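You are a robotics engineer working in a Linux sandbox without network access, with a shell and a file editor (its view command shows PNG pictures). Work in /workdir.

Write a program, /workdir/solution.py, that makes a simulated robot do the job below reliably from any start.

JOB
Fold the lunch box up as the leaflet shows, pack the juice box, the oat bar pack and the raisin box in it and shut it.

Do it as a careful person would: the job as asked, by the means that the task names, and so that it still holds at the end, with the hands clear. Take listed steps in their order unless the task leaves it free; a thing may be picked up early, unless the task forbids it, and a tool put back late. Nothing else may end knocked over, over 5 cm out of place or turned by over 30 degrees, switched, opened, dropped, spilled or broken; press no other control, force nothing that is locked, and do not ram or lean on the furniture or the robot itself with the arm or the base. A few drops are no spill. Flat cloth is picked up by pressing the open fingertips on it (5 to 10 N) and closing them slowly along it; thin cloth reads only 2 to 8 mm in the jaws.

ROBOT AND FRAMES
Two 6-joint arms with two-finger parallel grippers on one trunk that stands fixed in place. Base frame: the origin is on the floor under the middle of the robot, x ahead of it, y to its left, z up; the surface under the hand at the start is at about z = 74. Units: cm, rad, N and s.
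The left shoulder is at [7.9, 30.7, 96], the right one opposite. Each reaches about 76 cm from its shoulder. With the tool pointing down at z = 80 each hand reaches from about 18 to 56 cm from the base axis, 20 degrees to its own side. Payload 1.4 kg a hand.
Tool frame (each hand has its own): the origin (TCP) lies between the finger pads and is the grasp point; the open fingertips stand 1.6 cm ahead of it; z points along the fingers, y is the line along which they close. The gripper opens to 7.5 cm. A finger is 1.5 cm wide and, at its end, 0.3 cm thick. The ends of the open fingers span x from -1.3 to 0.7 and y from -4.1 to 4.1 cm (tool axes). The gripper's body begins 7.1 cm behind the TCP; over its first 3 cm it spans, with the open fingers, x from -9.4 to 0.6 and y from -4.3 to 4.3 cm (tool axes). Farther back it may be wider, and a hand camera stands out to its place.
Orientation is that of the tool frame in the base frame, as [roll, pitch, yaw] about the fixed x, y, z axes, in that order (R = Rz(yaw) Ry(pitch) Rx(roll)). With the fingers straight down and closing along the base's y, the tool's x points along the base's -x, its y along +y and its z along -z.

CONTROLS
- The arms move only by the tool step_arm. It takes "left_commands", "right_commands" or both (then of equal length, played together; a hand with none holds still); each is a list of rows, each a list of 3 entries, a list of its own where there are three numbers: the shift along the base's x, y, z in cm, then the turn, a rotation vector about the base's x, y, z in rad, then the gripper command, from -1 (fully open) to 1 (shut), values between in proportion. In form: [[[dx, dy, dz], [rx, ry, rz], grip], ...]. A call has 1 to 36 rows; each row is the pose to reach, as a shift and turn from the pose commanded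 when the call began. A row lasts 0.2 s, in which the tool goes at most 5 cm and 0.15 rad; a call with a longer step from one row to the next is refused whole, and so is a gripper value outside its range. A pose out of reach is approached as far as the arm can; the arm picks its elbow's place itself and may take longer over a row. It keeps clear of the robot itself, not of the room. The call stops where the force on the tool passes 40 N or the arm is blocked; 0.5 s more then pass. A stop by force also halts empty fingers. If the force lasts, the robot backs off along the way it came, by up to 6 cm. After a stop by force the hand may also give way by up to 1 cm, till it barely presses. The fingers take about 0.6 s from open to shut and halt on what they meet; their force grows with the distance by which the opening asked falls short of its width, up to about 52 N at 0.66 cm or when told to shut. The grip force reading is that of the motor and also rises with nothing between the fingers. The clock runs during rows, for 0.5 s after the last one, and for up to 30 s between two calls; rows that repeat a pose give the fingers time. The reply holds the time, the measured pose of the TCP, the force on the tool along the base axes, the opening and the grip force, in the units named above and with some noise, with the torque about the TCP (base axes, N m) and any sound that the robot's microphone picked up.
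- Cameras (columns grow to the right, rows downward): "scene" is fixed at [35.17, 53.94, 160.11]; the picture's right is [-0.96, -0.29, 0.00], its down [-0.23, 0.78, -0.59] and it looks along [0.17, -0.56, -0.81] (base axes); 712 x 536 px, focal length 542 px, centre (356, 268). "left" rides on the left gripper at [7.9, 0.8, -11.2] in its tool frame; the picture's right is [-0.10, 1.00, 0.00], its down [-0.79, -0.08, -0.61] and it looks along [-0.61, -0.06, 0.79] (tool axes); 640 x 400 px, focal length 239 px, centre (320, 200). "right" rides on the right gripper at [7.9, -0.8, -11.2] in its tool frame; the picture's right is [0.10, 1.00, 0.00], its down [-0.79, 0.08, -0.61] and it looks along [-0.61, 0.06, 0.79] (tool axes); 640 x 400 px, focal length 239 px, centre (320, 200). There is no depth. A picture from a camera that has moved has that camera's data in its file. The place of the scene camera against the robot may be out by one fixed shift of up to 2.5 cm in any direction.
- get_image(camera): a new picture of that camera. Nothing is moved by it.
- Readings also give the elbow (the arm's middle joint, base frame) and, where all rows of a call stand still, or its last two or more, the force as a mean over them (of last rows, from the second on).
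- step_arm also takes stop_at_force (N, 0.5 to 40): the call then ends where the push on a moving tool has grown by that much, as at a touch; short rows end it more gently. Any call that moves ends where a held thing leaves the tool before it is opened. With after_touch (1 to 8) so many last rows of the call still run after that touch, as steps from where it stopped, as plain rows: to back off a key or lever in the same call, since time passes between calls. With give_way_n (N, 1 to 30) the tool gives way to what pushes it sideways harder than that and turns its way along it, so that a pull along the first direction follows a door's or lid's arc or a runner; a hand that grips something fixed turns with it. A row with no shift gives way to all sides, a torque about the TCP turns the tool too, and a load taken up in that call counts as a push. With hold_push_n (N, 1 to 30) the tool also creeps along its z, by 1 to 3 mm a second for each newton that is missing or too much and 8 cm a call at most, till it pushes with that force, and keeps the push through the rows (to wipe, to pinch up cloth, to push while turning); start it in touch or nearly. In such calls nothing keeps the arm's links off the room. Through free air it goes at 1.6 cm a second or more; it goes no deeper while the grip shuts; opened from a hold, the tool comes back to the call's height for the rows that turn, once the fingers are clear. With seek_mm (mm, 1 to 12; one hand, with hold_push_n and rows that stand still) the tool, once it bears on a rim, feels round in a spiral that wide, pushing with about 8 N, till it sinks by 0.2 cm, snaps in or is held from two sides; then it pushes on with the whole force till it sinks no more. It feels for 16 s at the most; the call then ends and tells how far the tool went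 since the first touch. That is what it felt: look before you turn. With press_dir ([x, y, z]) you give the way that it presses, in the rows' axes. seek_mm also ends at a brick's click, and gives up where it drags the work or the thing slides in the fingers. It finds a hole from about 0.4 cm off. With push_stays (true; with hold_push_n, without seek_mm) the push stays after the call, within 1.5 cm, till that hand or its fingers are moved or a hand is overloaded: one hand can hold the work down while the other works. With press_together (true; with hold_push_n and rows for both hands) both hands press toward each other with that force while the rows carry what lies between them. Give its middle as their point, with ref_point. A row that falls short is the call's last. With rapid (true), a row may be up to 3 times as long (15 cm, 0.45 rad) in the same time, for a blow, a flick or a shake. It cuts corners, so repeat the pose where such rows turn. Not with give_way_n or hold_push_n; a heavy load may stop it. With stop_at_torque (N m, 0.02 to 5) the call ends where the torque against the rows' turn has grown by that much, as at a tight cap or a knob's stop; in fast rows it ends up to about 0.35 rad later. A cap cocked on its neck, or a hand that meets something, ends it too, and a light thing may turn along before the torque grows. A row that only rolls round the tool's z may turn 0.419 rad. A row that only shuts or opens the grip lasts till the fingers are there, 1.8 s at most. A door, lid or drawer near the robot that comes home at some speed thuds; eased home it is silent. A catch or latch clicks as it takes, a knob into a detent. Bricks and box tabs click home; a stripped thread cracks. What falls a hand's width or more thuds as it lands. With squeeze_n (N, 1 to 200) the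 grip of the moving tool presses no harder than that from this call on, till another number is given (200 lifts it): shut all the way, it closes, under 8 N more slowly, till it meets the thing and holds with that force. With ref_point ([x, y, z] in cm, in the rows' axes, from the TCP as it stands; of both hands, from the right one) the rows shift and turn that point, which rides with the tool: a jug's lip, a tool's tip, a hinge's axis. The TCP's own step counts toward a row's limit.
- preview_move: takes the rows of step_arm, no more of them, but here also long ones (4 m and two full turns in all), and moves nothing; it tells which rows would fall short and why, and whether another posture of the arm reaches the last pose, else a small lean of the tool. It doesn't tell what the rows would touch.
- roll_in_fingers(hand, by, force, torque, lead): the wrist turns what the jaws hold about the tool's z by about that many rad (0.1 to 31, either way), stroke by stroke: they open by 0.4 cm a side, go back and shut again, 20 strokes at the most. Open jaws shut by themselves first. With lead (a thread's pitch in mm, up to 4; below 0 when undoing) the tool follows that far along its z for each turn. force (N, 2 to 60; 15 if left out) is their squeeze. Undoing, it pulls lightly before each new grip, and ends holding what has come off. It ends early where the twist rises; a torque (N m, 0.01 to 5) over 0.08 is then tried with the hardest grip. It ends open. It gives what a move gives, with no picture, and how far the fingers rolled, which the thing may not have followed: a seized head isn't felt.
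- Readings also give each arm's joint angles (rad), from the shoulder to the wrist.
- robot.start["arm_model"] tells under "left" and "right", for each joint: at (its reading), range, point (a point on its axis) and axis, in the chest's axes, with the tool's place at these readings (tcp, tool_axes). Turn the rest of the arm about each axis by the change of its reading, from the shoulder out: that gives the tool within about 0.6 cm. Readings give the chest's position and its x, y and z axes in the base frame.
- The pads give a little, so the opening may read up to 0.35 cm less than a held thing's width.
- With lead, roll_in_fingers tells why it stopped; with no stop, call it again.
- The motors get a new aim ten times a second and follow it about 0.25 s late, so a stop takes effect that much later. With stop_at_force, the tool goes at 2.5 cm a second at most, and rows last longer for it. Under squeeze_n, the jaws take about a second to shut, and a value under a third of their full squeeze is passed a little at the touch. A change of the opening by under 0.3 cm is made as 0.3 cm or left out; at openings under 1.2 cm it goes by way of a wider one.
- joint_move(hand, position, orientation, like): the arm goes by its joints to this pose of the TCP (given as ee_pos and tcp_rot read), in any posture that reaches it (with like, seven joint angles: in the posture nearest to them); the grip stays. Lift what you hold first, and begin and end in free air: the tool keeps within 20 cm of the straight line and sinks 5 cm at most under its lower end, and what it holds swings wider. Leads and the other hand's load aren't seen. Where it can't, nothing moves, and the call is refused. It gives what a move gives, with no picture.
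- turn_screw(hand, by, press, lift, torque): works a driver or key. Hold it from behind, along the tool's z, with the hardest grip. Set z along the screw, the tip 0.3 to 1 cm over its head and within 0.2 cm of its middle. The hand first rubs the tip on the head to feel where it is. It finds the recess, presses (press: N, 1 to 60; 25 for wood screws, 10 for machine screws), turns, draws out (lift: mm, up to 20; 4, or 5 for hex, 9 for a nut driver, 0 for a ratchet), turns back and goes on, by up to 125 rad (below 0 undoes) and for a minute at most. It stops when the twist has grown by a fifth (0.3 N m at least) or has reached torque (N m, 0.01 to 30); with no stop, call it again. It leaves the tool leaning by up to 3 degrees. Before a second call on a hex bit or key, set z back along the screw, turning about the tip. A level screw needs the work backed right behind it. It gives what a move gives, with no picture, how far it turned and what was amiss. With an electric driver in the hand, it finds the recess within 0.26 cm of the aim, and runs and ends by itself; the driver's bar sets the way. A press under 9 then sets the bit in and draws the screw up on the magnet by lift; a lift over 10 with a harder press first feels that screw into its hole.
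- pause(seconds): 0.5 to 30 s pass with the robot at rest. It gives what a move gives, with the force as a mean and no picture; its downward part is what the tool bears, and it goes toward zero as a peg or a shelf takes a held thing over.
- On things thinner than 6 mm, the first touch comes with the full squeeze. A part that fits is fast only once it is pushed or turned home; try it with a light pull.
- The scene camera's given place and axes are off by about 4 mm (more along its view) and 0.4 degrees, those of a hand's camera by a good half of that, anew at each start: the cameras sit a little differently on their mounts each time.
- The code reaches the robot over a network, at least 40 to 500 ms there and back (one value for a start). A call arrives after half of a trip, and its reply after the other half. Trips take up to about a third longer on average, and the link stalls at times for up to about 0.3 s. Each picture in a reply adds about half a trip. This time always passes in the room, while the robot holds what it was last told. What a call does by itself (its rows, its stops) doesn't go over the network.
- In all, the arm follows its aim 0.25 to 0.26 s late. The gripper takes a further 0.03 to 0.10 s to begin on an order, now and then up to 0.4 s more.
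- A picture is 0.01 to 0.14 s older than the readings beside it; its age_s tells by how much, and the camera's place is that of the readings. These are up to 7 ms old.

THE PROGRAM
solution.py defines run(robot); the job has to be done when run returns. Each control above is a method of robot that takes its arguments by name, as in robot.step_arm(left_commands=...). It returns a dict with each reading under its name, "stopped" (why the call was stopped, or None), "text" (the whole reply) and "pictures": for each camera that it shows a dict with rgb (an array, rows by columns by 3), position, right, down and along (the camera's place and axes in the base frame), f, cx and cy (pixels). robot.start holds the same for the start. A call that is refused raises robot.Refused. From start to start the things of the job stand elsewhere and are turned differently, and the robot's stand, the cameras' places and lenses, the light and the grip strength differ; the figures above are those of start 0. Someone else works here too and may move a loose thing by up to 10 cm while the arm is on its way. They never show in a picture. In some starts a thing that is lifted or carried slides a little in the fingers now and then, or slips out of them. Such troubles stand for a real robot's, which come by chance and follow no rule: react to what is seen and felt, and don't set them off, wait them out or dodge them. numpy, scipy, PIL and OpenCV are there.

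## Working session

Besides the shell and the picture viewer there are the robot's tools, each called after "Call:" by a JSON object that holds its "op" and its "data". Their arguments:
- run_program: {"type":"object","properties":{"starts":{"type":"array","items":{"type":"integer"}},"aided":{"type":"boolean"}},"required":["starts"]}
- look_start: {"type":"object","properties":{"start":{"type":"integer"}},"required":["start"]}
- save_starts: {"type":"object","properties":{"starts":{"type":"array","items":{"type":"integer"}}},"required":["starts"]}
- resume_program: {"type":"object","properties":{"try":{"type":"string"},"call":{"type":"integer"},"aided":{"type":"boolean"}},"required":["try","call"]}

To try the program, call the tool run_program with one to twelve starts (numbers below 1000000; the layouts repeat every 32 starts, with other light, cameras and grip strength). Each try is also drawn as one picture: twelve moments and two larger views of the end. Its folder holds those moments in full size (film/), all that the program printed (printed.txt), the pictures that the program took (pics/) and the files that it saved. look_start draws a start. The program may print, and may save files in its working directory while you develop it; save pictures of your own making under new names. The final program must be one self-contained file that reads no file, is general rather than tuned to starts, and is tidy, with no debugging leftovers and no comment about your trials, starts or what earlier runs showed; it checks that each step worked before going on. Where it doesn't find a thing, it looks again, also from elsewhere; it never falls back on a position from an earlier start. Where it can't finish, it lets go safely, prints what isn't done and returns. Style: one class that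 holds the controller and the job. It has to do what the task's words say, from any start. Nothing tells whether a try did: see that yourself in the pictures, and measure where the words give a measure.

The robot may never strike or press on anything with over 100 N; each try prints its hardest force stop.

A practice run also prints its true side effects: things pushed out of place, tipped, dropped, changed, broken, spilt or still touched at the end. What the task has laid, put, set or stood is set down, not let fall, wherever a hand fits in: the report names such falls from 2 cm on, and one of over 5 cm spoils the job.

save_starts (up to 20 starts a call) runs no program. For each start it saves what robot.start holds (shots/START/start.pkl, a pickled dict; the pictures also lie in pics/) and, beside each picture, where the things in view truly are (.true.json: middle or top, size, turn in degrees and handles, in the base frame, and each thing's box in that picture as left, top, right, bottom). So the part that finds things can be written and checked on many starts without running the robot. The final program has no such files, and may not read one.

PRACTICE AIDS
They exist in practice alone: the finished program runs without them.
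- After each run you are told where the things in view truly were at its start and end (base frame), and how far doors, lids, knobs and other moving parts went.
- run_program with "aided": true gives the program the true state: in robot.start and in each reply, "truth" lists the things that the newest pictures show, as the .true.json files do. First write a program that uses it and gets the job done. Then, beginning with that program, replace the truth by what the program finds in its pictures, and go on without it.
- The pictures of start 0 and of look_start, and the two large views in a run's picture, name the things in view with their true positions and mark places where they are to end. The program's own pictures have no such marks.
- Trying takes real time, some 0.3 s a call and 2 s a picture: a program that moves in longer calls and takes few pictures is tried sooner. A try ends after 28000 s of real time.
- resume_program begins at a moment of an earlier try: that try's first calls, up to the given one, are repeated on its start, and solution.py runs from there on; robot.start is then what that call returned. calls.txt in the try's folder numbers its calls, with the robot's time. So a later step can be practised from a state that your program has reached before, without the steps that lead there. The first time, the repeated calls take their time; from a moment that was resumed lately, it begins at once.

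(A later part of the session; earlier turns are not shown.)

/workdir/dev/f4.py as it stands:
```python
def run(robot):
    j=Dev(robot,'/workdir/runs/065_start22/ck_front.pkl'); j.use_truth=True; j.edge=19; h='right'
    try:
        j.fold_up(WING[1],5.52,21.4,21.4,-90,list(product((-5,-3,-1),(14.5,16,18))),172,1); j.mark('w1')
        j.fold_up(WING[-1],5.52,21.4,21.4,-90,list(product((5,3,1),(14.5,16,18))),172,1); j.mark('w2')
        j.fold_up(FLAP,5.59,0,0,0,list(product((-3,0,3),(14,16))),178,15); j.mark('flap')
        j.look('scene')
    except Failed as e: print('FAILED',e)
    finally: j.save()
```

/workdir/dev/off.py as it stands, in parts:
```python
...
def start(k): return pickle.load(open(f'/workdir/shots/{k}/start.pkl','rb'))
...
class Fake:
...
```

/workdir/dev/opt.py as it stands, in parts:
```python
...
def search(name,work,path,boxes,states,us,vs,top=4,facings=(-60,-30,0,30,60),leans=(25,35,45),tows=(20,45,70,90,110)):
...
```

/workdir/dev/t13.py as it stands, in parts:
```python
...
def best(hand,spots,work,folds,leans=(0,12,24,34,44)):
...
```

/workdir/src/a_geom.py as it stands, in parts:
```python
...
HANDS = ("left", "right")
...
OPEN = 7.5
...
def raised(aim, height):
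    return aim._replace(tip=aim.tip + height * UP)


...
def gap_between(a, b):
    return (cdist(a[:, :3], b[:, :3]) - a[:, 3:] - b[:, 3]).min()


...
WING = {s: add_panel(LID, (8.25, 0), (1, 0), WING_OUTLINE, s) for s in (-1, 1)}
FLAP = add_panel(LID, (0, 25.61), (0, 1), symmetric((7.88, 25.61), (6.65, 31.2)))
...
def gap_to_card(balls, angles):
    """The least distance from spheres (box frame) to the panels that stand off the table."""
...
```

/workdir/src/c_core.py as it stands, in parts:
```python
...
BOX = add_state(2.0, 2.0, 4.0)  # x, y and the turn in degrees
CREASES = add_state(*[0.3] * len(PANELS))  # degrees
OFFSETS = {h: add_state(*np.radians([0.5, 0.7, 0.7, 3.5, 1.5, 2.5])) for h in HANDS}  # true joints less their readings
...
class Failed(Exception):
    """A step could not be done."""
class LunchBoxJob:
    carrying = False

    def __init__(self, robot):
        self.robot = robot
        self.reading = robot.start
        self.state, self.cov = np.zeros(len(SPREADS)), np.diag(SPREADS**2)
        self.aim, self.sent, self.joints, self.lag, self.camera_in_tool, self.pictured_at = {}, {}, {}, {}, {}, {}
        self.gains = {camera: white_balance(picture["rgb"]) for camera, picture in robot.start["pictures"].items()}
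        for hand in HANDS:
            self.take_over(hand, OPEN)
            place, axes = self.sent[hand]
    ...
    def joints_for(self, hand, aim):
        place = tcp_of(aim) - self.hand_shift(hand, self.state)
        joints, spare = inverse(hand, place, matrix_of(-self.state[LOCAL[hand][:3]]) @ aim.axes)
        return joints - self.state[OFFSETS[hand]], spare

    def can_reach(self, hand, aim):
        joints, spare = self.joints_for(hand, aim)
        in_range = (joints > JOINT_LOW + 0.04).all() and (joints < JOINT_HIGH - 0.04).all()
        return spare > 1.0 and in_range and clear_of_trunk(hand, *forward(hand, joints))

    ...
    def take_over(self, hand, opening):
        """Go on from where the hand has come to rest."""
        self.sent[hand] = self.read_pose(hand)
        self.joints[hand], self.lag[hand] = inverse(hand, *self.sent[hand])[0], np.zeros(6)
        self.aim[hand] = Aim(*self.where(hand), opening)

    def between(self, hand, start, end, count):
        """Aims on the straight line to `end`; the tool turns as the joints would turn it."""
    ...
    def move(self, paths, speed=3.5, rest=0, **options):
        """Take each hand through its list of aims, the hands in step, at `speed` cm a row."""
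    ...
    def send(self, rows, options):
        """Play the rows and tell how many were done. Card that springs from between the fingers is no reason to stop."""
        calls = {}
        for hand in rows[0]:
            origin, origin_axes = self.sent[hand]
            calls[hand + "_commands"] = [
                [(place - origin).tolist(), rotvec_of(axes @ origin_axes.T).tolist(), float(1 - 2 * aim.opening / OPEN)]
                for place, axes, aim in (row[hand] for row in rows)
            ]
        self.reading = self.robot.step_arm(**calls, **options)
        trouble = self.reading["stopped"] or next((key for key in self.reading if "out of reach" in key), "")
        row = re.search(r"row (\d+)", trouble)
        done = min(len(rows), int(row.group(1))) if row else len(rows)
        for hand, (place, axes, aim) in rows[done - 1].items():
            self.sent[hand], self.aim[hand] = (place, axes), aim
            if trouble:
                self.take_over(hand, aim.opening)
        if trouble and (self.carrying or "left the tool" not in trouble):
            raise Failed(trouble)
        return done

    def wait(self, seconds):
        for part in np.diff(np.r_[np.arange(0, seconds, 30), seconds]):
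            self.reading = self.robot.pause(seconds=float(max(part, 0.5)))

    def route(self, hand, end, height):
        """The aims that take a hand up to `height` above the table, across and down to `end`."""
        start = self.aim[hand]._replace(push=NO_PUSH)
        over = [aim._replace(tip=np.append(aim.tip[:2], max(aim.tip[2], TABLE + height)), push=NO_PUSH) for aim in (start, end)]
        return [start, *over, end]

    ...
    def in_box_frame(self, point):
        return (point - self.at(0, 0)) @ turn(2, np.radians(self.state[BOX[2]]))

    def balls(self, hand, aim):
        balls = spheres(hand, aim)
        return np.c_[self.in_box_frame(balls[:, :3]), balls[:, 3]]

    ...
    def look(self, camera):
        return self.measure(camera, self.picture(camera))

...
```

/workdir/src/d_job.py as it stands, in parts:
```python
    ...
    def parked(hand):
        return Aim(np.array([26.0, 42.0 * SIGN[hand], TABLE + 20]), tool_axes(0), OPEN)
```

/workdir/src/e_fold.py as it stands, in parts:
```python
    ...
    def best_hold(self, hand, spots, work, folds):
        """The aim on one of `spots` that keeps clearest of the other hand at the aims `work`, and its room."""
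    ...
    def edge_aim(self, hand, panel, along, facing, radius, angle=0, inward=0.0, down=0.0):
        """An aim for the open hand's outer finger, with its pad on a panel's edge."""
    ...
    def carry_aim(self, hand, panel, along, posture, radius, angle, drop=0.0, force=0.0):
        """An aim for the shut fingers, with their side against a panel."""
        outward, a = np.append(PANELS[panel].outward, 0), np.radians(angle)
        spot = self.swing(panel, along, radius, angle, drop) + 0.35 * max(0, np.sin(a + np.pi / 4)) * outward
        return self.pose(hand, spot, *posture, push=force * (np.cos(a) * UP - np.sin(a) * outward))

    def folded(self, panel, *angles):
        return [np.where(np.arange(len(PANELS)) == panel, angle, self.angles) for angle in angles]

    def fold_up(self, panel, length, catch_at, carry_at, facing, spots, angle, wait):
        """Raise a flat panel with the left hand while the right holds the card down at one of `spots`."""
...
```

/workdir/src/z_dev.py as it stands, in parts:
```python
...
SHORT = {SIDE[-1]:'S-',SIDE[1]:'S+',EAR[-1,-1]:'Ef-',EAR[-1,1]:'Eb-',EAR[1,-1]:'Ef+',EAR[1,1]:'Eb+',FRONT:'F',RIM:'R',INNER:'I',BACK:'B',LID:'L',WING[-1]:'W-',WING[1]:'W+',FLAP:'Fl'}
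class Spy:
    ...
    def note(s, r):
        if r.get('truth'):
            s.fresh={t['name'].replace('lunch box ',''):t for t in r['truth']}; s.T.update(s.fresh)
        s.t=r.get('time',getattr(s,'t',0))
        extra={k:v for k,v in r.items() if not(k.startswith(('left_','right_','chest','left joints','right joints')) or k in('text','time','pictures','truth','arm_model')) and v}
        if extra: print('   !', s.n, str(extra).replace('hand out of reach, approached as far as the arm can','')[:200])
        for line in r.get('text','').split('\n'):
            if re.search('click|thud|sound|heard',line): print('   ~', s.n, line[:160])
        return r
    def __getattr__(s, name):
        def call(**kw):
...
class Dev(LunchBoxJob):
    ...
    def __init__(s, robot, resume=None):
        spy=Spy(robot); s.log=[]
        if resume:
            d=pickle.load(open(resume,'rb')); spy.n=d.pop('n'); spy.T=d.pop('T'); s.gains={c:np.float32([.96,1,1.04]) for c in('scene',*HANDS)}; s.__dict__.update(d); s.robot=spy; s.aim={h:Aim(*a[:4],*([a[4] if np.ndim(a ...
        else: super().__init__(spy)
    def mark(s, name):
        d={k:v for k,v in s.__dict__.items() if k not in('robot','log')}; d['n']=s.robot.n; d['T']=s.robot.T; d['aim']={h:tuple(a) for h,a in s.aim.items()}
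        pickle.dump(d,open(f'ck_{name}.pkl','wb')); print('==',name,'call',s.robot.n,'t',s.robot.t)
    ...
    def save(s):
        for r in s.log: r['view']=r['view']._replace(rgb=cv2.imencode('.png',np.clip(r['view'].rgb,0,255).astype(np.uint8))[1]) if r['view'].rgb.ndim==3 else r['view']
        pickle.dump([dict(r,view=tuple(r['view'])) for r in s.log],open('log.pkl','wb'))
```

```bash
cd /workdir/dev; cat off.py; cat > t14.py <<'E'
exec(open('off.py').read())
j=Dev(Fake(22),'/workdir/runs/065_start22/ck_front.pkl')
j.aim['left']=j.parked('left')
end=raised(j.edge_aim('left',WING[1],21.4,-90,6.52),5)
print(j.joints_for('left',j.aim['left']), j.joints_for('left',end), end.tip, np.degrees(np.arccos(-end.axes[2,2])))
np.set_printoptions(precision=2)
r=j.route('left',end,9)
for a,b in zip(r,r[1:]):
    for m in j.between('left',a,b,6): print(m.tip,j.joints_for('left',m),j.can_reach('left',m))
E
python3 t14.py
```

```text
import pickle,json,glob,sys,time
src=''.join(open(f).read() for f in sorted(glob.glob('/workdir/src/[a-x]_*.py'))+['/workdir/src/z_dev.py'])
exec(compile(src,'sol','exec'))
POSES=pickle.load(open('/workdir/dev/poses.pkl','rb'))
def start(k): return pickle.load(open(f'/workdir/shots/{k}/start.pkl','rb'))
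def truepose(k): p=POSES[k]; return np.array([p[0],p[1],np.degrees(p[2])])
class Fake:
    def __init__(s,k): s.start=start(k); s.Refused=Exception
def rundir(n): return sorted(glob.glob('/workdir/runs/%03d_*'%n))
def load_log(d):
    L=pickle.load(open(d+'/log.pkl','rb'))
    for r in L: v=r['view']; r['view']=View(cv2.imdecode(v[0],1),*v[1:])
    return L
(array([-0.5, -0. ,  1.9,  1.2,  1.6, -0.5]), np.float64(17.66411565222173)) (array([ 0.2,  0.9,  1.2,  1.1,  1.5, -1.4]), np.float64(6.146035259234743)) [54.1 26.8 78.9] 6.000000000000086
[26. 42. 94.] (array([-0.49, -0.03,  1.94,  1.18,  1.55, -0.47]), np.float64(17.66411565222174)) True
[26. 42. 94.] (array([-0.49, -0.03,  1.94,  1.18,  1.55, -0.47]), np.float64(17.66411565222174)) True
[26. 42. 94.] (array([-0.49, -0.03,  1.94,  1.18,  1.55, -0.47]), np.float64(17.66411565222174)) True
[26. 42. 94.] (array([-0.49, -0.03,  1.94,  1.18,  1.55, -0.47]), np.float64(17.66411565222174)) True
[26. 42. 94.] (array([-0.49, -0.03,  1.94,  1.18,  1.55, -0.47]), np.float64(17.66411565222174)) True
[26. 42. 94.] (array([-0.49, -0.03,  1.94,  1.18,  1.55, -0.47]), np.float64(17.66411565222173)) True
[30.68 39.47 92.17] (array([-0.29,  0.09,  1.89,  1.13,  1.55, -0.53]), np.float64(16.71739568801646)) True
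[35.35 36.95 90.33] (array([-0.13,  0.23,  1.8 ,  1.09,  1.54, -0.64]), np.float64(15.104477797152562)) True
[40.03 34.42 88.5 ] (array([-0.02,  0.37,  1.69,  1.08,  1.54, -0.79]), np.float64(13.031235450097071)) True
[44.71 31.89 86.67] (array([ 0.06,  0.52,  1.54,  1.09,  1.53, -0.97]), np.float64(10.650461267027417)) True
[49.39 29.37 84.83] (array([ 0.12,  0.68,  1.37,  1.13,  1.53, -1.17]), np.float64(8.032947617885021)) True
[54.06 26.84 83.  ] (array([ 0.16,  0.85,  1.14,  1.21,  1.53, -1.4 ]), np.float64(5.165644568350082)) True
[54.06 26.84 82.32] (array([ 0.16,  0.85,  1.15,  1.19,  1.53, -1.4 ]), np.float64(5.352823064999043)) True
[54.06 26.84 81.63] (array([ 0.16,  0.86,  1.17,  1.16,  1.53, -1.4 ]), np.float64(5.530630309326611)) True
[54.06 26.84 80.95] (array([ 0.16,  0.87,  1.18,  1.14,  1.53, -1.4 ]), np.float64(5.698957453617425)) True
[54.06 26.84 80.27] (array([ 0.16,  0.88,  1.2 ,  1.12,  1.53, -1.4 ]), np.float64(5.857699895132697)) True
[54.06 26.84 79.58] (array([ 0.16,  0.89,  1.21,  1.1 ,  1.53, -1.4 ]), np.float64(6.006757572964062)) True
[54.06 26.84 78.9 ] (array([ 0.16,  0.89,  1.22,  1.08,  1.53, -1.4 ]), np.float64(6.146035259234743)) True
```

```bash
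cd /workdir/dev; cat ../runs/066_start22/calls.txt | tail -6; cat > t14.py <<'E'
exec(open('off.py').read())
j=Dev(Fake(22),'/workdir/runs/065_start22/ck_front.pkl')
print(j.angles)
j.aim['left']=j.parked('left')
def mv(paths,**k):
    for h,p in paths.items():
        print(h,[a.tip for a in p]); j.aim[h]=p[-1]
        if h=='left':
          for a,b in zip(p,p[1:]):
            for m in j.between('left',a,b,3): print('  ',m.tip,j.joints_for('left',m)[0].round(2).tolist(),j.can_reach('left',m))
j.move=mv; j.st=lambda *a:0
def stop(*a): raise SystemExit
j.look=stop
j.fold_up(WING[1],5.52,21.4,21.4,-90,list(product((-5,-3,-1),(14.5,16,18))),172,1)
E
python3 t14.py
```

```text
217 532.2 s get_image
218 535.9 s step_arm
219 541.4 s step_arm
220 542.5 s step_arm
221 544.0 s step_arm
222 546.9 s step_arm
[ 0.  89.4 89.3 89.6 86.1 89.6 72.4 89.8 90.3 89.1  0.   0.2  0.2  0.9  0. ]
   pin (array([-5. , 14.5,  0.2]), np.float64(4.08), 120, 30, 24)
left [array([26., 42., 94.]), array([26., 42., 94.]), array([26., 42., 94.]), array([26., 42., 94.])]
   [26. 42. 94.] [-0.49, -0.03, 1.94, 1.18, 1.55, -0.47] True
   [26. 42. 94.] [-0.49, -0.03, 1.94, 1.18, 1.55, -0.47] True
   [26. 42. 94.] [-0.49, -0.03, 1.94, 1.18, 1.55, -0.47] True
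   [26. 42. 94.] [-0.49, -0.03, 1.94, 1.18, 1.55, -0.47] True
   [26. 42. 94.] [-0.49, -0.03, 1.94, 1.18, 1.55, -0.47] True
   [26. 42. 94.] [-0.49, -0.03, 1.94, 1.18, 1.55, -0.47] True
   [26. 42. 94.] [-0.49, -0.03, 1.94, 1.18, 1.55, -0.47] True
   [26. 42. 94.] [-0.49, -0.03, 1.94, 1.18, 1.55, -0.47] True
   [26. 42. 94.] [-0.49, -0.03, 1.94, 1.18, 1.55, -0.47] True
right [array([ 26., -36.,  94.]), array([ 26., -36.,  94.]), array([34.3, 19.9, 83. ]), array([34.3, 19.9, 75.7])]
right [array([34.3, 19.9, 74.2])]
right [array([34.3, 19.9, 74.2])]
left [array([26., 42., 94.]), array([26., 42., 94.]), array([54.1, 26.8, 83. ]), array([54.1, 26.8, 78.9])]
   [26. 42. 94.] [-0.49, -0.03, 1.94, 1.18, 1.55, -0.47] True
   [26. 42. 94.] [-0.49, -0.03, 1.94, 1.18, 1.55, -0.47] True
   [26. 42. 94.] [-0.49, -0.03, 1.94, 1.18, 1.55, -0.47] True
   [35.4 36.9 90.3] [-0.13, 0.23, 1.8, 1.09, 1.54, -0.64] True
   [44.7 31.9 86.7] [0.06, 0.52, 1.54, 1.09, 1.53, -0.97] True
   [54.1 26.8 83. ] [0.16, 0.85, 1.14, 1.21, 1.53, -1.4] True
   [54.1 26.8 81.6] [0.16, 0.86, 1.17, 1.16, 1.53, -1.4] True
   [54.1 26.8 80.3] [0.16, 0.88, 1.2, 1.12, 1.53, -1.4] True
   [54.1 26.8 78.9] [0.16, 0.89, 1.22, 1.08, 1.53, -1.4] True
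```

```bash
cd /workdir; ls runs/066_start22/film runs/066_start22/pics; python3 -c "
import cv2,glob
fs=sorted(glob.glob('runs/066_start22/film/*'))
import numpy as np
im=[cv2.imread(f) for f in fs[-4:]]
print([i.shape for i in im])
cv2.imwrite('dev/v.png',cv2.resize(cv2.imread(fs[-1]),None,fx=.8,fy=.8))"
```

```text
runs/066_start22/film:
00_510s.png
01_510s.png
02_510s.png
03_532s.png
04_532s.png
05_532s.png
06_532s.png
07_532s.png
08_532s.png
09_547s.png
10_547s.png
11_547s.png

runs/066_start22/pics:
264_scene.json
264_scene.png
[(400, 640, 3), (400, 640, 3), (400, 640, 3), (400, 640, 3)]
```

View /workdir/dev/v.png

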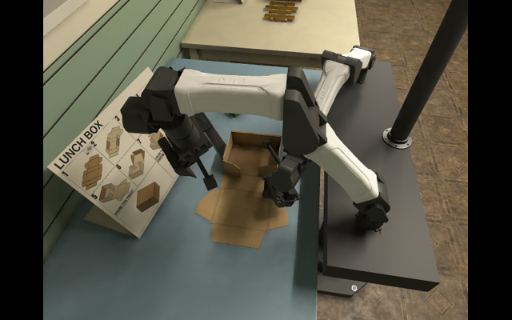

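```bash
cd /workdir; cat > dev/f4.py <<'E'
def run(robot):
    j=Dev(robot,'/workdir/runs/065_start22/ck_front.pkl'); j.use_truth=True; j.edge=19; h='right'
    np.set_printoptions(precision=2)
    try:
        j.fold_up(WING[1],5.52,21.4,21.4,-90,list(product((-5,-3,-1),(14.5,16,18))),172,1); j.mark('w1')
    except Failed as e: print('FAILED',e); print(j.reading['text'][:1200]); print(j.joints['left'], j.state[OFFSETS['left']])
    finally: j.save()
E
./mk f4
```

```text
(no output)
```

Call:
{"op": "resume_program", "data": {"try": "065_start22", "call": 217, "aided": true}}

```text
start 22: the program ran to its end; ended at 547 s after 5 calls; force stops 0; side effects: lunch box lid is still touched; picture: runs/067_start22/film.png
truly, at the start (base frame, cm): lunch box middle [38.9, 14.1, 74.1], turned 13.0 degrees; juice box middle [52.2, -18.5, 75.5], turned -35.0 degrees; lunch box inside top [38.9, 14.2, 74.2], turned 13.0 degrees; oat bar pack middle [36.4, -24.3, 74.9], turned -127.0 degrees; raisin box middle [22.9, -16.9, 75.0], turned 37.0 degrees; lunch box left side middle [27.5, 11.4, 74.1], turned to -0.0 degrees (shut 90.0, open 0.0); lunch box left front ear middle [29.6, 2.3, 74.1], turned to -0.0 degrees (shut 90.0, open 0.0); lunch box left back ear middle [25.4, 20.6, 74.1], turned to 0.0 degrees (shut 90.0, open 0.0); lunch box front wall middle [41.1, 4.5, 74.1], turned to -0.0 degrees (shut 90.0, open 0.0); lunch box back wall middle [36.7, 23.6, 74.1], turned to -0.0 degrees (shut 90.0, open 0.0); lunch box wall top middle [41.9, 1.2, 74.1], turned to -0.0 degrees (shut 90.0, open 0.0); lunch box inner wall middle [42.6, -2.0, 74.1], turned to -0.0 degrees (shut 90.0, open 0.0); lunch box right side middle [50.3, 16.7, 74.1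], turned to -0.0 degrees (shut 90.0, open 0.0); lunch box left lid wing middle [24.2, 30.8, 74.1], turned to 0.0 degrees (shut 90.0, open 0.0); lunch box lid middle [34.6, 32.8, 74.1], turned to 0.0 degrees (shut 90.0, open 0.0); lunch box right front ear middle [52.4, 7.5, 74.1], turned to -0.0 degrees (shut 90.0, open 0.0)
truly, at the end (base frame, cm): lunch box middle [39.5, 5.6, 74.1], turned 0.0 degrees; juice box middle [52.2, -18.5, 75.5], turned -35.0 degrees; lunch box inside top [39.5, 5.7, 74.2], turned 0.0 degrees; oat bar pack middle [36.4, -24.3, 74.9], turned -127.0 degrees; raisin box middle [22.9, -16.9, 75.0], turned 37.0 degrees; lunch box back wall middle [39.5, 15.4, 74.1], turned to -0.1 degrees (shut 90.0, open 0.0); lunch box left back ear middle [33.8, 12.2, 77.2], turned to 86.1 degrees (shut 90.0, open 0.0); lunch box left lid wing middle [28.9, 25.2, 74.1], turned to 0.4 degrees (shut 90.0, open 0.0); lunch box lid middle [39.5, 24.8, 74.1], turned to 0.1 degrees (shut 90.0, open 0.0); lunch box right back ear middle [45.3, 12.9, 77.2], turned to 72.4 degrees (shut 90.0, open 0.0); lunch box left side middle [30.8, 5.6, 77.2], turned to 89.3 degrees (shut 90.0, open 0.0); lunch box lid flap middle [39.5, 33.9, 74.1], turned to 0.0 degrees (shut 90.0, open 0.0); lunch box right lid wing middle [50.1, 25.2, 74.1], turned to 0.9 degrees (shut 90.0, open 0.0); lunch box right side middle [48.1, 5.6, 77.2], turned to 89.3 degrees (shut 90.0, open 0.0); lunch box inner wall middle [39.5, -0.7, 77.2], turned to 89.1 degrees (shut 90.0, open 0.0); lunch box front wall middle [39.5, -1.2, 77.2], turned to 89.6 degrees (shut 90.0, open 0.0)
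truly, parts that move: lunch box left side turns from 90 (shut) to 0 (open) degrees: -0 at the start, -0 to 89.3 on the way, 89.3 at the end; lunch box left front ear turns from 90 (shut) to 0 (open) degrees: -0 at the start, -0 to -0 on the way, -0 at the end; lunch box left back ear turns from 90 (shut) to 0 (open) degrees: 0 at the start, 0 to 86.1 on the way, 86.1 at the end; lunch box front wall turns from 90 (shut) to 0 (open) degrees: -0 at the start, -0 to 89.6 on the way, 89.6 at the end; lunch box back wall turns from 90 (shut) to 0 (open) degrees: -0 at the start, -0.1 to -0 on the way, -0.1 at the end; lunch box wall top turns from 90 (shut) to 0 (open) degrees: -0 at the start, -0 to 90.3 on the way, 90.3 at the end; lunch box inner wall turns from 90 (shut) to 0 (open) degrees: -0 at the start, -0 to 89.1 on the way, 89.1 at the end; lunch box right side turns from 90 (shut) to 0 (open) degrees: -0 at the start, -0 to 89.3 on the way, 89.3 at the end
   pin (array([-5. , 14.5,  0.2]), np.float64(4.08), 120, 30, 24)
    r aim [-5.  14.5  0.2] err [-0.27 -0.17 -0.25] F [-0.1, -0.6, 18.0] w 0.0
   ! 222 {'left ': 'row 10 (row 10: joint 4 at its end (1 is at the shoulder); short by 2.1 cm and 0.122 rad)'}
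FAILED left hand out of reach, approached as far as the arm can
time: 546.6
left_ee_pos: [46.92, 27.26, 96.58]
left_tcp_rot: [-2.876, 0.295, 2.351]
left_wrist_force: [0.4, 0.7, 0.5]
left_wrist_torque: [0.0, -0.09, 0.03]
left_gripper_width: 7.51
left_grasp_force: 0.0
left_joint angles: [-0.014, 0.688, 0.0, 0.956, 1.492, 1.178, -0.843]
left_elbow: [24.8, 30.31, 116.4]
left hand out of reach, approached as far as the arm can: row 10 (row 10: joint 4 at its end (1 is at the shoulder); short by 2.1 cm and 0.122 rad)
right_ee_pos: [34.62, 17.93, 74.88]
right_tcp_rot: [-2.81, -0.028, -1.012]
right_wrist_force: [-0.1, 0.3, 16.7]
right_wrist_torque: [0.08, -0.1, -0.02]
right_gripper_width: 0.0
right_grasp_force: 43.9
right_joint angles: [1.159, 1.274, 0.0, 0.782, 0.824, 1.778, -1.002]
right_elbow: [16.92, -5.02, 103.71]
left joints allow a turn about the tool's z of: [1.222, -0.175]
chest position: [-0.01, -0.02, 96.01]
chest axes: [[1.0, 0.0, 0.0002], [0.0, 1.0, 0.0001], [-0.0002, -0.0001, 1.0]]
[-0.01  0.69  0.95  1.49  1.18 -0.84] [ 0.01 -0.    0.01  0.05  0.02 -0.01]
```

```bash
cd /workdir; cat > dev/f4.py <<'E'
def run(robot):
    print(robot.start['text'][:1500])
    j=Dev(robot,'/workdir/runs/062_start22/ck_pinched.pkl'); print(j.sent['left'][0], j.aim['left'].push)
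E
./mk f4
```

```text
(no output)
```

Call:
{"op": "resume_program", "data": {"try": "062_start22", "call": 207, "aided": true}}

```text
start 22: the program ran to its end; ended at 511 s after 0 calls; force stops 0; side effects: lunch box front is still touched; lunch box inner is still touched; picture: runs/068_start22/film.png
truly, at the start (base frame, cm): lunch box middle [38.9, 14.1, 74.1], turned 13.0 degrees; juice box middle [52.2, -18.5, 75.5], turned -35.0 degrees; lunch box inside top [38.9, 14.2, 74.2], turned 13.0 degrees; oat bar pack middle [36.4, -24.3, 74.9], turned -127.0 degrees; raisin box middle [22.9, -16.9, 75.0], turned 37.0 degrees; lunch box left side middle [27.5, 11.4, 74.1], turned to -0.0 degrees (shut 90.0, open 0.0); lunch box left front ear middle [29.6, 2.3, 74.1], turned to -0.0 degrees (shut 90.0, open 0.0); lunch box left back ear middle [25.4, 20.6, 74.1], turned to 0.0 degrees (shut 90.0, open 0.0); lunch box front wall middle [41.1, 4.5, 74.1], turned to -0.0 degrees (shut 90.0, open 0.0); lunch box back wall middle [36.7, 23.6, 74.1], turned to -0.0 degrees (shut 90.0, open 0.0); lunch box wall top middle [41.9, 1.2, 74.1], turned to -0.0 degrees (shut 90.0, open 0.0); lunch box inner wall middle [42.6, -2.0, 74.1], turned to -0.0 degrees (shut 90.0, open 0.0); lunch box right side middle [50.3, 16.7, 74.1], turned to -0.0 degrees (shut 90.0, open 0.0); lunch box left lid wing middle [24.2, 30.8, 74.1], turned to 0.0 degrees (shut 90.0, open 0.0); lunch box lid middle [34.6, 32.8, 74.1], turned to 0.0 degrees (shut 90.0, open 0.0); lunch box right front ear middle [52.4, 7.5, 74.1], turned to -0.0 degrees (shut 90.0, open 0.0)
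truly, at the end (base frame, cm): lunch box middle [39.0, 5.2, 74.1], turned -1.0 degrees; juice box middle [52.2, -18.5, 75.5], turned -35.0 degrees; lunch box inside top [39.0, 5.4, 74.2], turned -1.0 degrees; oat bar pack middle [36.4, -24.3, 74.9], turned -127.0 degrees; raisin box middle [22.9, -16.9, 75.0], turned 37.0 degrees; lunch box left front ear middle [33.2, -1.2, 77.3], turned to 90.0 degrees (shut 90.0, open 0.0); lunch box inner wall middle [38.9, -1.0, 77.5], turned to 125.0 degrees (shut 90.0, open 0.0); lunch box front wall middle [38.9, -1.5, 77.2], turned to 90.4 degrees (shut 90.0, open 0.0); lunch box left side middle [30.3, 5.3, 77.2], turned to 88.0 degrees (shut 90.0, open 0.0); lunch box wall top middle [38.9, -1.3, 80.4], turned to 54.4 degrees (shut 90.0, open 0.0); lunch box left back ear middle [33.3, 11.9, 77.3], turned to 86.2 degrees (shut 90.0, open 0.0); lunch box back wall middle [39.1, 15.1, 74.1], turned to -0.5 degrees (shut 90.0, open 0.0); lunch box right back ear middle [45.0, 12.5, 77.3], turned to 72.3 degrees (shut 90.0, open 0.0); lunch box right side middle [47.7, 5.1, 77.2], turned to 87.9 degrees (shut 90.0, open 0.0); lunch box right front ear middle [44.7, -1.3, 77.3], turned to 90.0 degrees (shut 90.0, open 0.0); lunch box lid middle [39.2, 24.5, 74.1], turned to 0.1 degrees (shut 90.0, open 0.0)
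truly, parts that move: lunch box left side turns from 90 (shut) to 0 (open) degrees: -0 at the start, -0 to 90.1 on the way, 88 at the end; lunch box left front ear turns from 90 (shut) to 0 (open) degrees: -0 at the start, -0 to 95.3 on the way, 90 at the end; lunch box left back ear turns from 90 (shut) to 0 (open) degrees: 0 at the start, 0 to 87.4 on the way, 86.2 at the end; lunch box front wall turns from 90 (shut) to 0 (open) degrees: -0 at the start, -0 to 90.5 on the way, 90.4 at the end; lunch box back wall turns from 90 (shut) to 0 (open) degrees: -0 at the start, -0.5 to 0.1 on the way, -0.5 at the end; lunch box wall top turns from 90 (shut) to 0 (open) degrees: -0 at the start, -1.4 to 54.4 on the way, 54.4 at the end; lunch box inner wall turns from 90 (shut) to 0 (open) degrees: -0 at the start, -0 to 125 on the way, 125 at the end; lunch box right side turns from 90 (shut) to 0 (open) degrees: -0 at the start, -0 to 87.9 on the way, 87.9 at the end
time: 510.5
left_ee_pos: [38.33, 6.52, 76.63]
left_tcp_rot: [-2.553, 0.318, -3.133]
left_wrist_force: [-0.2, 0.6, 0.6]
left_mean force: [0.15, -0.12, -0.29]
left_wrist_torque: [0.0, -0.04, 0.0]
left_gripper_width: 0.0
left_grasp_force: 40.5
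left_joint angles: [0.417, 0.586, 0.0, 2.169, -0.147, 1.161, 0.442]
left_elbow: [21.19, 23.31, 117.99]
right_ee_pos: [32.67, -2.27, 77.66]
right_tcp_rot: [-3.124, -0.07, -3.129]
right_wrist_force: [0.4, 1.0, 0.3]
right_mean force: [-3.15, -3.21, 3.7]
right_wrist_torque: [-0.03, 0.03, -0.01]
right_gripper_width: 0.61
right_grasp_force: 4.6
right_joint angles: [0.717, 0.824, 0.0, 1.51, 0.873, 1.538, 0.702]
right_elbow: [22.11, -15.99, 113.9]
right joints allow a turn about the tool's z of: [1.222, -2.793]
chest position: [0.01, -0.01, 96.01]
chest axes: [[1.0, 0.0, 0.0], [0.0, 1.0, 0.0], [0.0, 0.0, 1.0]]
stopped in row 5 (right hand): the held thing left the tool; the commanded pose is now the measured one
   ! 0 {'stopped': 'stopped in row 5 (right hand): the held thing left the tool; the commanded pose is now the measured one', 'stopped in row 5 (right hand)': 'the held thing left the tool; the commanded pos
[31.4 12.4 70.1] [ -0.  -0. -24.]
```

```bash
cd /workdir
python3 - <<'E'
p='src/c_core.py'; s=open(p).read()
a=s.index('        trouble = self.reading["stopped"] or'); b=s.index('    def wait(')
s=s[:a]+'''        self.sounds += self.reading.get("heard", "")
        stopped = self.reading["stopped"]
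        trouble = stopped or next((key for key in self.reading if "out of reach" in key), "")
        row = re.search(r"row (\\d+)", trouble)
        done = min(len(rows), int(row.group(1))) if row else len(rows)
        for hand, (place, axes, aim) in rows[done - 1].items():
            self.sent[hand], self.aim[hand] = (place, axes), aim
        idle = {hand: [aim] for hand, aim in self.aim.items() if hand not in rows[0] and aim.push.any()}
        for hand in HANDS if stopped else rows[0] if trouble else ():
            self.take_over(hand, self.aim[hand].opening)
        if trouble and (self.carrying or "left the tool" not in trouble):
            raise Failed(trouble)
        if stopped and idle:  # a stop also ends the other hand's push
            self.move(idle, speed=2)
        return done

'''+s[b:]
s=s.replace("    carrying = False\n","    carrying = False\n    sounds = \"\"\n")
open(p,'w').write(s)
p='src/z_dev.py'; s=open(p).read()
s=s.replace("""        for line in r.get('text','').split('\\n'):
            if re.search('click|thud|sound|heard',line): print('   ~', s.n, line[:160])
""","")
s=s.replace("and v}\n","and v and not k.startswith('stopped in')}\n").replace("[:200])","[:130])")
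s=s.replace("s.robot=spy; s.aim","s.reading=robot.start; s.robot=spy; s.aim")
open(p,'w').write(s)
E
cat > dev/f4.py <<'E'
def run(robot):
    j=Dev(robot,'/workdir/runs/065_start22/ck_front.pkl'); j.use_truth=True; j.edge=19; h='right'
    j.reading=robot.pause(seconds=.5); j.robot.n+=1
    j.take_over('left',OPEN)
    try:
        j.fold_up(WING[1],5.52,21.4,21.4,-90,list(product((-5,-3,-1),(14.5,16,18))),172,1); j.mark('w1')
        j.fold_up(WING[-1],5.52,21.4,21.4,-90,list(product((5,3,1),(14.5,16,18))),172,1); j.mark('w2')
        j.fold_up(FLAP,5.59,0,0,0,list(product((-3,0,3),(14,16))),178,15); j.mark('flap')
        j.look('scene')
    except Failed as e: print('FAILED',e)
    finally: j.save()
E
./mk f4
```

```text
(no output)
```

Call:
{"op": "resume_program", "data": {"try": "065_start22", "call": 217, "aided": true}}

```text
start 22: the program ran to its end; ended at 604 s after 28 calls; force stops 0; side effects: none; picture: runs/069_start22/film.png
truly, at the start (base frame, cm): lunch box middle [38.9, 14.1, 74.1], turned 13.0 degrees; juice box middle [52.2, -18.5, 75.5], turned -35.0 degrees; lunch box inside top [38.9, 14.2, 74.2], turned 13.0 degrees; oat bar pack middle [36.4, -24.3, 74.9], turned -127.0 degrees; raisin box middle [22.9, -16.9, 75.0], turned 37.0 degrees; lunch box left side middle [27.5, 11.4, 74.1], turned to -0.0 degrees (shut 90.0, open 0.0); lunch box left front ear middle [29.6, 2.3, 74.1], turned to -0.0 degrees (shut 90.0, open 0.0); lunch box left back ear middle [25.4, 20.6, 74.1], turned to 0.0 degrees (shut 90.0, open 0.0); lunch box front wall middle [41.1, 4.5, 74.1], turned to -0.0 degrees (shut 90.0, open 0.0); lunch box back wall middle [36.7, 23.6, 74.1], turned to -0.0 degrees (shut 90.0, open 0.0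); lunch box wall top middle [41.9, 1.2, 74.1], turned to -0.0 degrees (shut 90.0, open 0.0); lunch box inner wall middle [42.6, -2.0, 74.1], turned to -0.0 degrees (shut 90.0, open 0.0); lunch box right side middle [50.3, 16.7, 74.1], turned to -0.0 degrees (shut 90.0, open 0.0); lunch box left lid wing middle [24.2, 30.8, 74.1], turned to 0.0 degrees (shut 90.0, open 0.0); lunch box lid middle [34.6, 32.8, 74.1], turned to 0.0 degrees (shut 90.0, open 0.0); lunch box right front ear middle [52.4, 7.5, 74.1], turned to -0.0 degrees (shut 90.0, open 0.0)
truly, at the end (base frame, cm): lunch box middle [40.0, 6.0, 74.1], turned 3.0 degrees; juice box middle [52.2, -18.5, 75.5], turned -35.0 degrees; oat bar pack middle [36.4, -24.3, 74.9], turned -127.0 degrees; raisin box middle [22.9, -16.9, 75.0], turned 37.0 degrees; lunch box lid flap middle [38.4, 34.3, 74.1], turned to 0.0 degrees (shut 90.0, open 0.0); lunch box left lid wing middle [28.3, 25.0, 74.1], turned to 0.5 degrees (shut 90.0, open 0.0); lunch box lid middle [38.9, 25.3, 74.1], turned to 0.1 degrees (shut 90.0, open 0.0); lunch box right lid wing middle [46.8, 26.1, 76.4], turned to 98.3 degrees (shut 90.0, open 0.0); lunch box left back ear middle [33.9, 12.4, 77.2], turned to 86.1 degrees (shut 90.0, open 0.0); lunch box back wall middle [39.4, 15.8, 74.1], turned to -0.1 degrees (shut 90.0, open 0.0); lunch box right back ear middle [45.4, 13.7, 77.2], turned to 72.4 degrees (shut 90.0, open 0.0); lunch box left side middle [31.3, 5.5, 77.2], turned to 89.3 degrees (shut 90.0, open 0.0)
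truly, parts that move: lunch box left side turns from 90 (shut) to 0 (open) degrees: -0 at the start, -0 to 89.3 on the way, 89.3 at the end; lunch box left front ear turns from 90 (shut) to 0 (open) degrees: -0 at the start, -0 to 89.6 on the way, 89.6 at the end; lunch box left back ear turns from 90 (shut) to 0 (open) degrees: 0 at the start, 0 to 86.1 on the way, 86.1 at the end; lunch box front wall turns from 90 (shut) to 0 (open) degrees: -0 at the start, -0 to 89.6 on the way, 89.6 at the end; lunch box back wall turns from 90 (shut) to 0 (open) degrees: -0 at the start, -0.1 to -0 on the way, -0.1 at the end; lunch box wall top turns from 90 (shut) to 0 (open) degrees: -0 at the start, -0 to 90.3 on the way, 90.1 at the end; lunch box inner wall turns from 90 (shut) to 0 (open) degrees: -0 at the start, -0 to 89.2 on the way, 89.2 at the end; lunch box right side turns from 90 (shut) to 0 (open) degrees: -0 at the start, -0 to 89.3 on the way, 89.3 at the end
   pin (array([-5. , 14.5,  0.2]), np.float64(4.08), 120, 30, 24)
    r aim [-5.  14.5  0.2] err [-0.3 -0.2 -0.2] F [2.2, 2.6, 17.4] w 0.0
 look 224 l 115/134 box [39.5  5.4  0.1] (39.5 5.6 0.0 t0) 
   stroke 7.5 0.8
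    l aim [12.5 21.4  3. ] err [-0.3  0.7 -0.8] F [9.4, 1.1, 1.0] w 7.51
 peek 228  (39.8 5.9 2.0 t0) W+=25
   stroke 7.5 0.7
    l aim [10.9 21.4  4.4] err [-0.7  0.1 -0.6] F [-0.4, -0.2, 0.2] w 3.85
 peek 233  (40.0 6.0 3.0 t0) W+=57
 look 236 l 94/110 box [40.1  5.9  3.6] (40.0 6.0 3.0 t0) W+=27
    l aim [ 4.5 21.4  0.5] err [0.1 0.2 0.2] F [2.2, 1.7, 8.9] w 0.0
 peek 240 held (40.0 6.0 3.0 t0) W+=172
 look 242 l 181/223 box [40.1  5.9  3.5] (40.0 6.0 3.0 t0) W+=98
== w1 call 245 t 604.2
   pin (array([ 3. , 14.5,  0.2]), np.float64(1.77), -13, 54, 44)
FAILED there is no room to hold the card down
```

```bash
cd /workdir/dev; cat > t14.py <<'E'
exec(open('off.py').read())
j=Dev(Fake(22),'/workdir/runs/065_start22/ck_front.pkl')
class Out(Exception): pass
def hd(hand,best,room,force): raise Out(f'{room:.1f}@{j.in_box_frame(best.tip)[:2].round()}')
j.hold_down=hd
spots=list(product((-5,-2,2,5),(14.5,17)))
for x in (38,41):
  for y in (0,3,6):
    j.state[BOX]=(x,y,0); out=[]
    for order in ((WING[1],WING[-1],FLAP),(WING[-1],WING[1],FLAP)):
        j.state[CREASES[[WING[1],WING[-1],FLAP]]]=0
        for p in order:
            try:
                if p==FLAP: j.fold_up(FLAP,5.59,0,0,0,spots,178,15)
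                else: j.fold_up(p,5.52,21.4,21.4,-90,spots,172,1)
            except (Out,Failed) as e: out.append(SHORT[p]+' '+str(e)[:30])
            j.state[CREASES[p]]=92
    print(x,y,' | '.join(out))
E
time python3 t14.py
```

```text
38 0 W+ 4.2@[-5. 14.] | W- 2.3@[ 5. 17.] | Fl 2.3@[-2. 14.] | W- 2.5@[ 5. 17.] | W+ 3.5@[-5. 14.] | Fl 2.3@[-2. 14.]
38 3 W+ 4.2@[-5. 14.] | W- 2.2@[ 5. 17.] | Fl 2.5@[ 2. 14.] | W- 2.8@[ 5. 17.] | W+ 3.4@[-5. 14.] | Fl 2.5@[ 2. 14.]
38 6 W+ 4.2@[-5. 14.] | W- 1.4@[-2. 14.] | Fl 2.8@[ 2. 14.] | W- 1.4@[-2. 14.] | W+ 3.3@[-5. 14.] | Fl 2.8@[ 2. 14.]
41 0 W+ 4.5@[-5. 14.] | W- 2.2@[ 5. 17.] | Fl 2.2@[ 2. 14.] | W- 2.2@[ 5. 17.] | W+ 3.6@[-5. 14.] | Fl 2.2@[ 2. 14.]
41 3 W+ 4.1@[-5. 17.] | W- 1.4@[ 5. 14.] | Fl 2.5@[ 2. 14.] | W- 1.4@[ 5. 14.] | W+ 3.6@[-5. 14.] | Fl 2.5@[ 2. 14.]
41 6 W+ 4.5@[-5. 14.] | W- 1.6@[ 5. 14.] | Fl 2.8@[ 2. 14.] | W- 1.6@[ 5. 14.] | W+ 3.4@[-5. 14.] | Fl 2.8@[ 2. 14.]
real	1m9.557s
user	1m8.962s
sys	0m0.144s
```

```bash
cd /workdir/dev; cat > t14.py <<'E'
exec(open('off.py').read())
j=Dev(Fake(22),'/workdir/runs/065_start22/ck_front.pkl')
class Out(Exception): pass
def hd(hand,best,room,force): raise Out(f'{room:.1f}@{j.in_box_frame(best.tip)[:2].round()}')
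j.hold_down=hd
spots=list(product((2,5),(17,20)))
for x in (38,41):
  for y in (0,3,6):
    j.state[BOX]=(x,y,0); out=[]
    for wp in (0,92):
        j.state[CREASES[WING[1]]]=wp
        for f in (90,):
            try: j.fold_up(WING[-1],5.52,21.4,21.4,f,spots,172,1)
            except (Out,Failed) as e: out.append(str(e)[:30])
    lean=[round(np.degrees(np.arccos(-a.axes[2,2]))) for a in [j.edge_aim('left',WING[-1],21.4,90,5.5,a) for a in (0,36,60)]+[j.carry_aim('left',WING[-1],21.4,(90,90,20),4,a) for a in (30,100,172)]]
    print(x,y,' | '.join(out),lean)
E
time python3 t14.py
```

```text
38 0 1.7@[ 5. 17.] | 1.7@[ 5. 17.] [6, 6, 24, 23, 20, 20]
38 3 2.0@[ 5. 17.] | 2.0@[ 5. 17.] [6, 6, 23, 20, 20, 20]
38 6 0.5@[ 2. 17.] | 0.5@[ 2. 17.] [6, 6, 23, 20, 20, 20]
41 0 1.6@[ 5. 17.] | 1.6@[ 5. 17.] [6, 6, 22, 21, 20, 20]
41 3 0.2@[ 2. 17.] | 0.2@[ 2. 17.] [6, 6, 23, 20, 20, 20]
41 6 -0.9@[ 5. 17.] | -0.9@[ 5. 17.] [6, 6, 23, 20, 20, 20]
real	0m6.737s
user	0m6.700s
sys	0m0.116s
```

```bash
cd /workdir/dev; cat > t14.py <<'E'
exec(open('off.py').read())
j=Dev(Fake(22),'/workdir/runs/065_start22/ck_front.pkl')
p=WING[-1]
for x,y in ((38,3),(41,3),(41,6)):
    j.state[BOX]=(x,y,0); j.state[CREASES[WING[1]]]=0
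    sets={'catch-90':[j.edge_aim('left',p,21.4,-90,5.5,a) for a in (0,36)],'catch-90_60':[j.edge_aim('left',p,21.4,-90,5.5,60)],'catch90':[j.edge_aim('left',p,21.4,90,5.5,a) for a in (0,36)],
      'catch-90@22.7':[j.edge_aim('left',p,22.7,-90,5.5,a) for a in (0,36)]}
    for post in ((-90,-90,20),(-90,-90,35),(-90,-60,35),(90,-90,15)):
        sets[str(post)]=[j.carry_aim('left',p,22.5,post,3.8,a) for a in (30,100,172)]
    for k,w in sets.items():
        out=[]
        for spot in ((5,17),(5,20),(0,14.5)):
            best,room=j.best_hold('right',[spot],w,j.folded(p,90,165))
            b=j.balls('right',best); other=np.vstack([j.balls('left',a) for a in w])
            out.append('%s %.1f (g%.1f c%.1f)'%(spot,room,gap_between(b,other),gap_to_card(b,j.angles)))
        print(x,y,k,' | '.join(out))
E
time python3 t14.py
```

```text
38 3 catch-90 (5, 17) 3.3 (g3.3 c1.6) | (5, 20) -0.3 (g-0.3 c2.2) | (0, 14.5) 1.5 (g1.7 c0.2)
38 3 catch-90_60 (5, 17) 4.1 (g6.5 c1.6) | (5, 20) 3.7 (g3.7 c2.1) | (0, 14.5) 3.3 (g3.3 c2.0)
38 3 catch90 (5, 17) 4.1 (g6.2 c1.6) | (5, 20) 4.1 (g4.2 c2.2) | (0, 14.5) 3.3 (g3.3 c2.0)
38 3 catch-90@22.7 (5, 17) 4.0 (g4.0 c1.6) | (5, 20) 0.7 (g0.7 c2.2) | (0, 14.5) 1.5 (g1.5 c0.8)
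38 3 (-90, -90, 20) (5, 17) 2.8 (g4.1 c0.9) | (5, 20) 1.0 (g1.0 c2.2) | (0, 14.5) 1.5 (g1.8 c0.3)
38 3 (-90, -90, 35) (5, 17) 3.0 (g3.0 c1.6) | (5, 20) 3.4 (g3.4 c2.1) | (0, 14.5) 3.0 (g3.0 c1.7)
38 3 (-90, -60, 35) (5, 17) 4.1 (g5.0 c1.6) | (5, 20) 3.9 (g3.9 c2.2) | (0, 14.5) 3.8 (g3.8 c1.7)
38 3 (90, -90, 15) (5, 17) 4.1 (g4.1 c1.6) | (5, 20) 3.6 (g3.6 c2.1) | (0, 14.5) 3.4 (g3.4 c1.7)
41 3 catch-90 (5, 17) 0.9 (g0.9 c0.0) | (5, 20) -0.8 (g-0.8 c2.6) | (0, 14.5) 1.6 (g1.6 c0.4)
41 3 catch-90_60 (5, 17) 1.3 (g3.5 c0.2) | (5, 20) 3.4 (g3.4 c2.0) | (0, 14.5) 2.9 (g4.9 c0.9)
41 3 catch90 (5, 17) 1.3 (g3.9 c0.2) | (5, 20) 4.0 (g4.3 c2.0) | (0, 14.5) 3.4 (g3.4 c2.0)
41 3 catch-90@22.7 (5, 17) 1.0 (g1.7 c0.0) | (5, 20) 0.4 (g0.4 c2.6) | (0, 14.5) 1.8 (g2.4 c0.4)
41 3 (-90, -90, 20) (5, 17) 1.0 (g1.8 c0.0) | (5, 20) 0.9 (g0.9 c2.6) | (0, 14.5) 1.8 (g2.3 c0.4)
41 3 (-90, -90, 35) (5, 17) 1.3 (g1.3 c2.7) | (5, 20) 3.0 (g3.0 c2.0) | (0, 14.5) 2.9 (g2.9 c1.7)
41 3 (-90, -60, 35) (5, 17) 1.4 (g1.4 c2.7) | (5, 20) 3.8 (g3.8 c2.6) | (0, 14.5) 3.8 (g3.8 c1.7)
41 3 (90, -90, 15) (5, 17) 1.3 (g3.1 c0.2) | (5, 20) 3.3 (g3.3 c2.0) | (0, 14.5) 3.4 (g3.4 c1.7)
41 6 catch-90 (5, 17) 0.3 (g1.2 c-0.3) | (5, 20) -2.5 (g-2.5 c-0.6) | (0, 14.5) 1.5 (g1.7 c0.2)
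41 6 catch-90_60 (5, 17) 0.9 (g0.9 c1.6) | (5, 20) -0.4 (g-0.4 c-0.6) | (0, 14.5) 2.5 (g3.6 c0.7)
41 6 catch90 (5, 17) 1.1 (g1.1 c1.6) | (5, 20) -0.3 (g1.9 c-0.6) | (0, 14.5) 2.7 (g4.3 c0.9)
41 6 catch-90@22.7 (5, 17) 0.3 (g2.0 c-0.3) | (5, 20) -2.5 (g-2.5 c-0.6) | (0, 14.5) 1.5 (g2.5 c0.2)
41 6 (-90, -90, 20) (5, 17) 0.3 (g1.9 c-0.3) | (5, 20) -1.5 (g-1.5 c-0.6) | (0, 14.5) 1.5 (g1.7 c0.2)
41 6 (-90, -90, 35) (5, 17) 1.1 (g1.1 c1.0) | (5, 20) -0.3 (g0.1 c-0.6) | (0, 14.5) 2.5 (g3.2 c0.7)
41 6 (-90, -60, 35) (5, 17) 1.1 (g1.1 c1.6) | (5, 20) -1.5 (g-1.5 c-0.6) | (0, 14.5) 2.7 (g3.4 c0.9)
41 6 (90, -90, 15) (5, 17) 0.3 (g3.9 c-0.3) | (5, 20) -0.3 (g3.1 c-0.6) | (0, 14.5) 2.5 (g2.7 c0.7)
real	0m11.193s
user	0m11.228s
sys	0m0.096s
```

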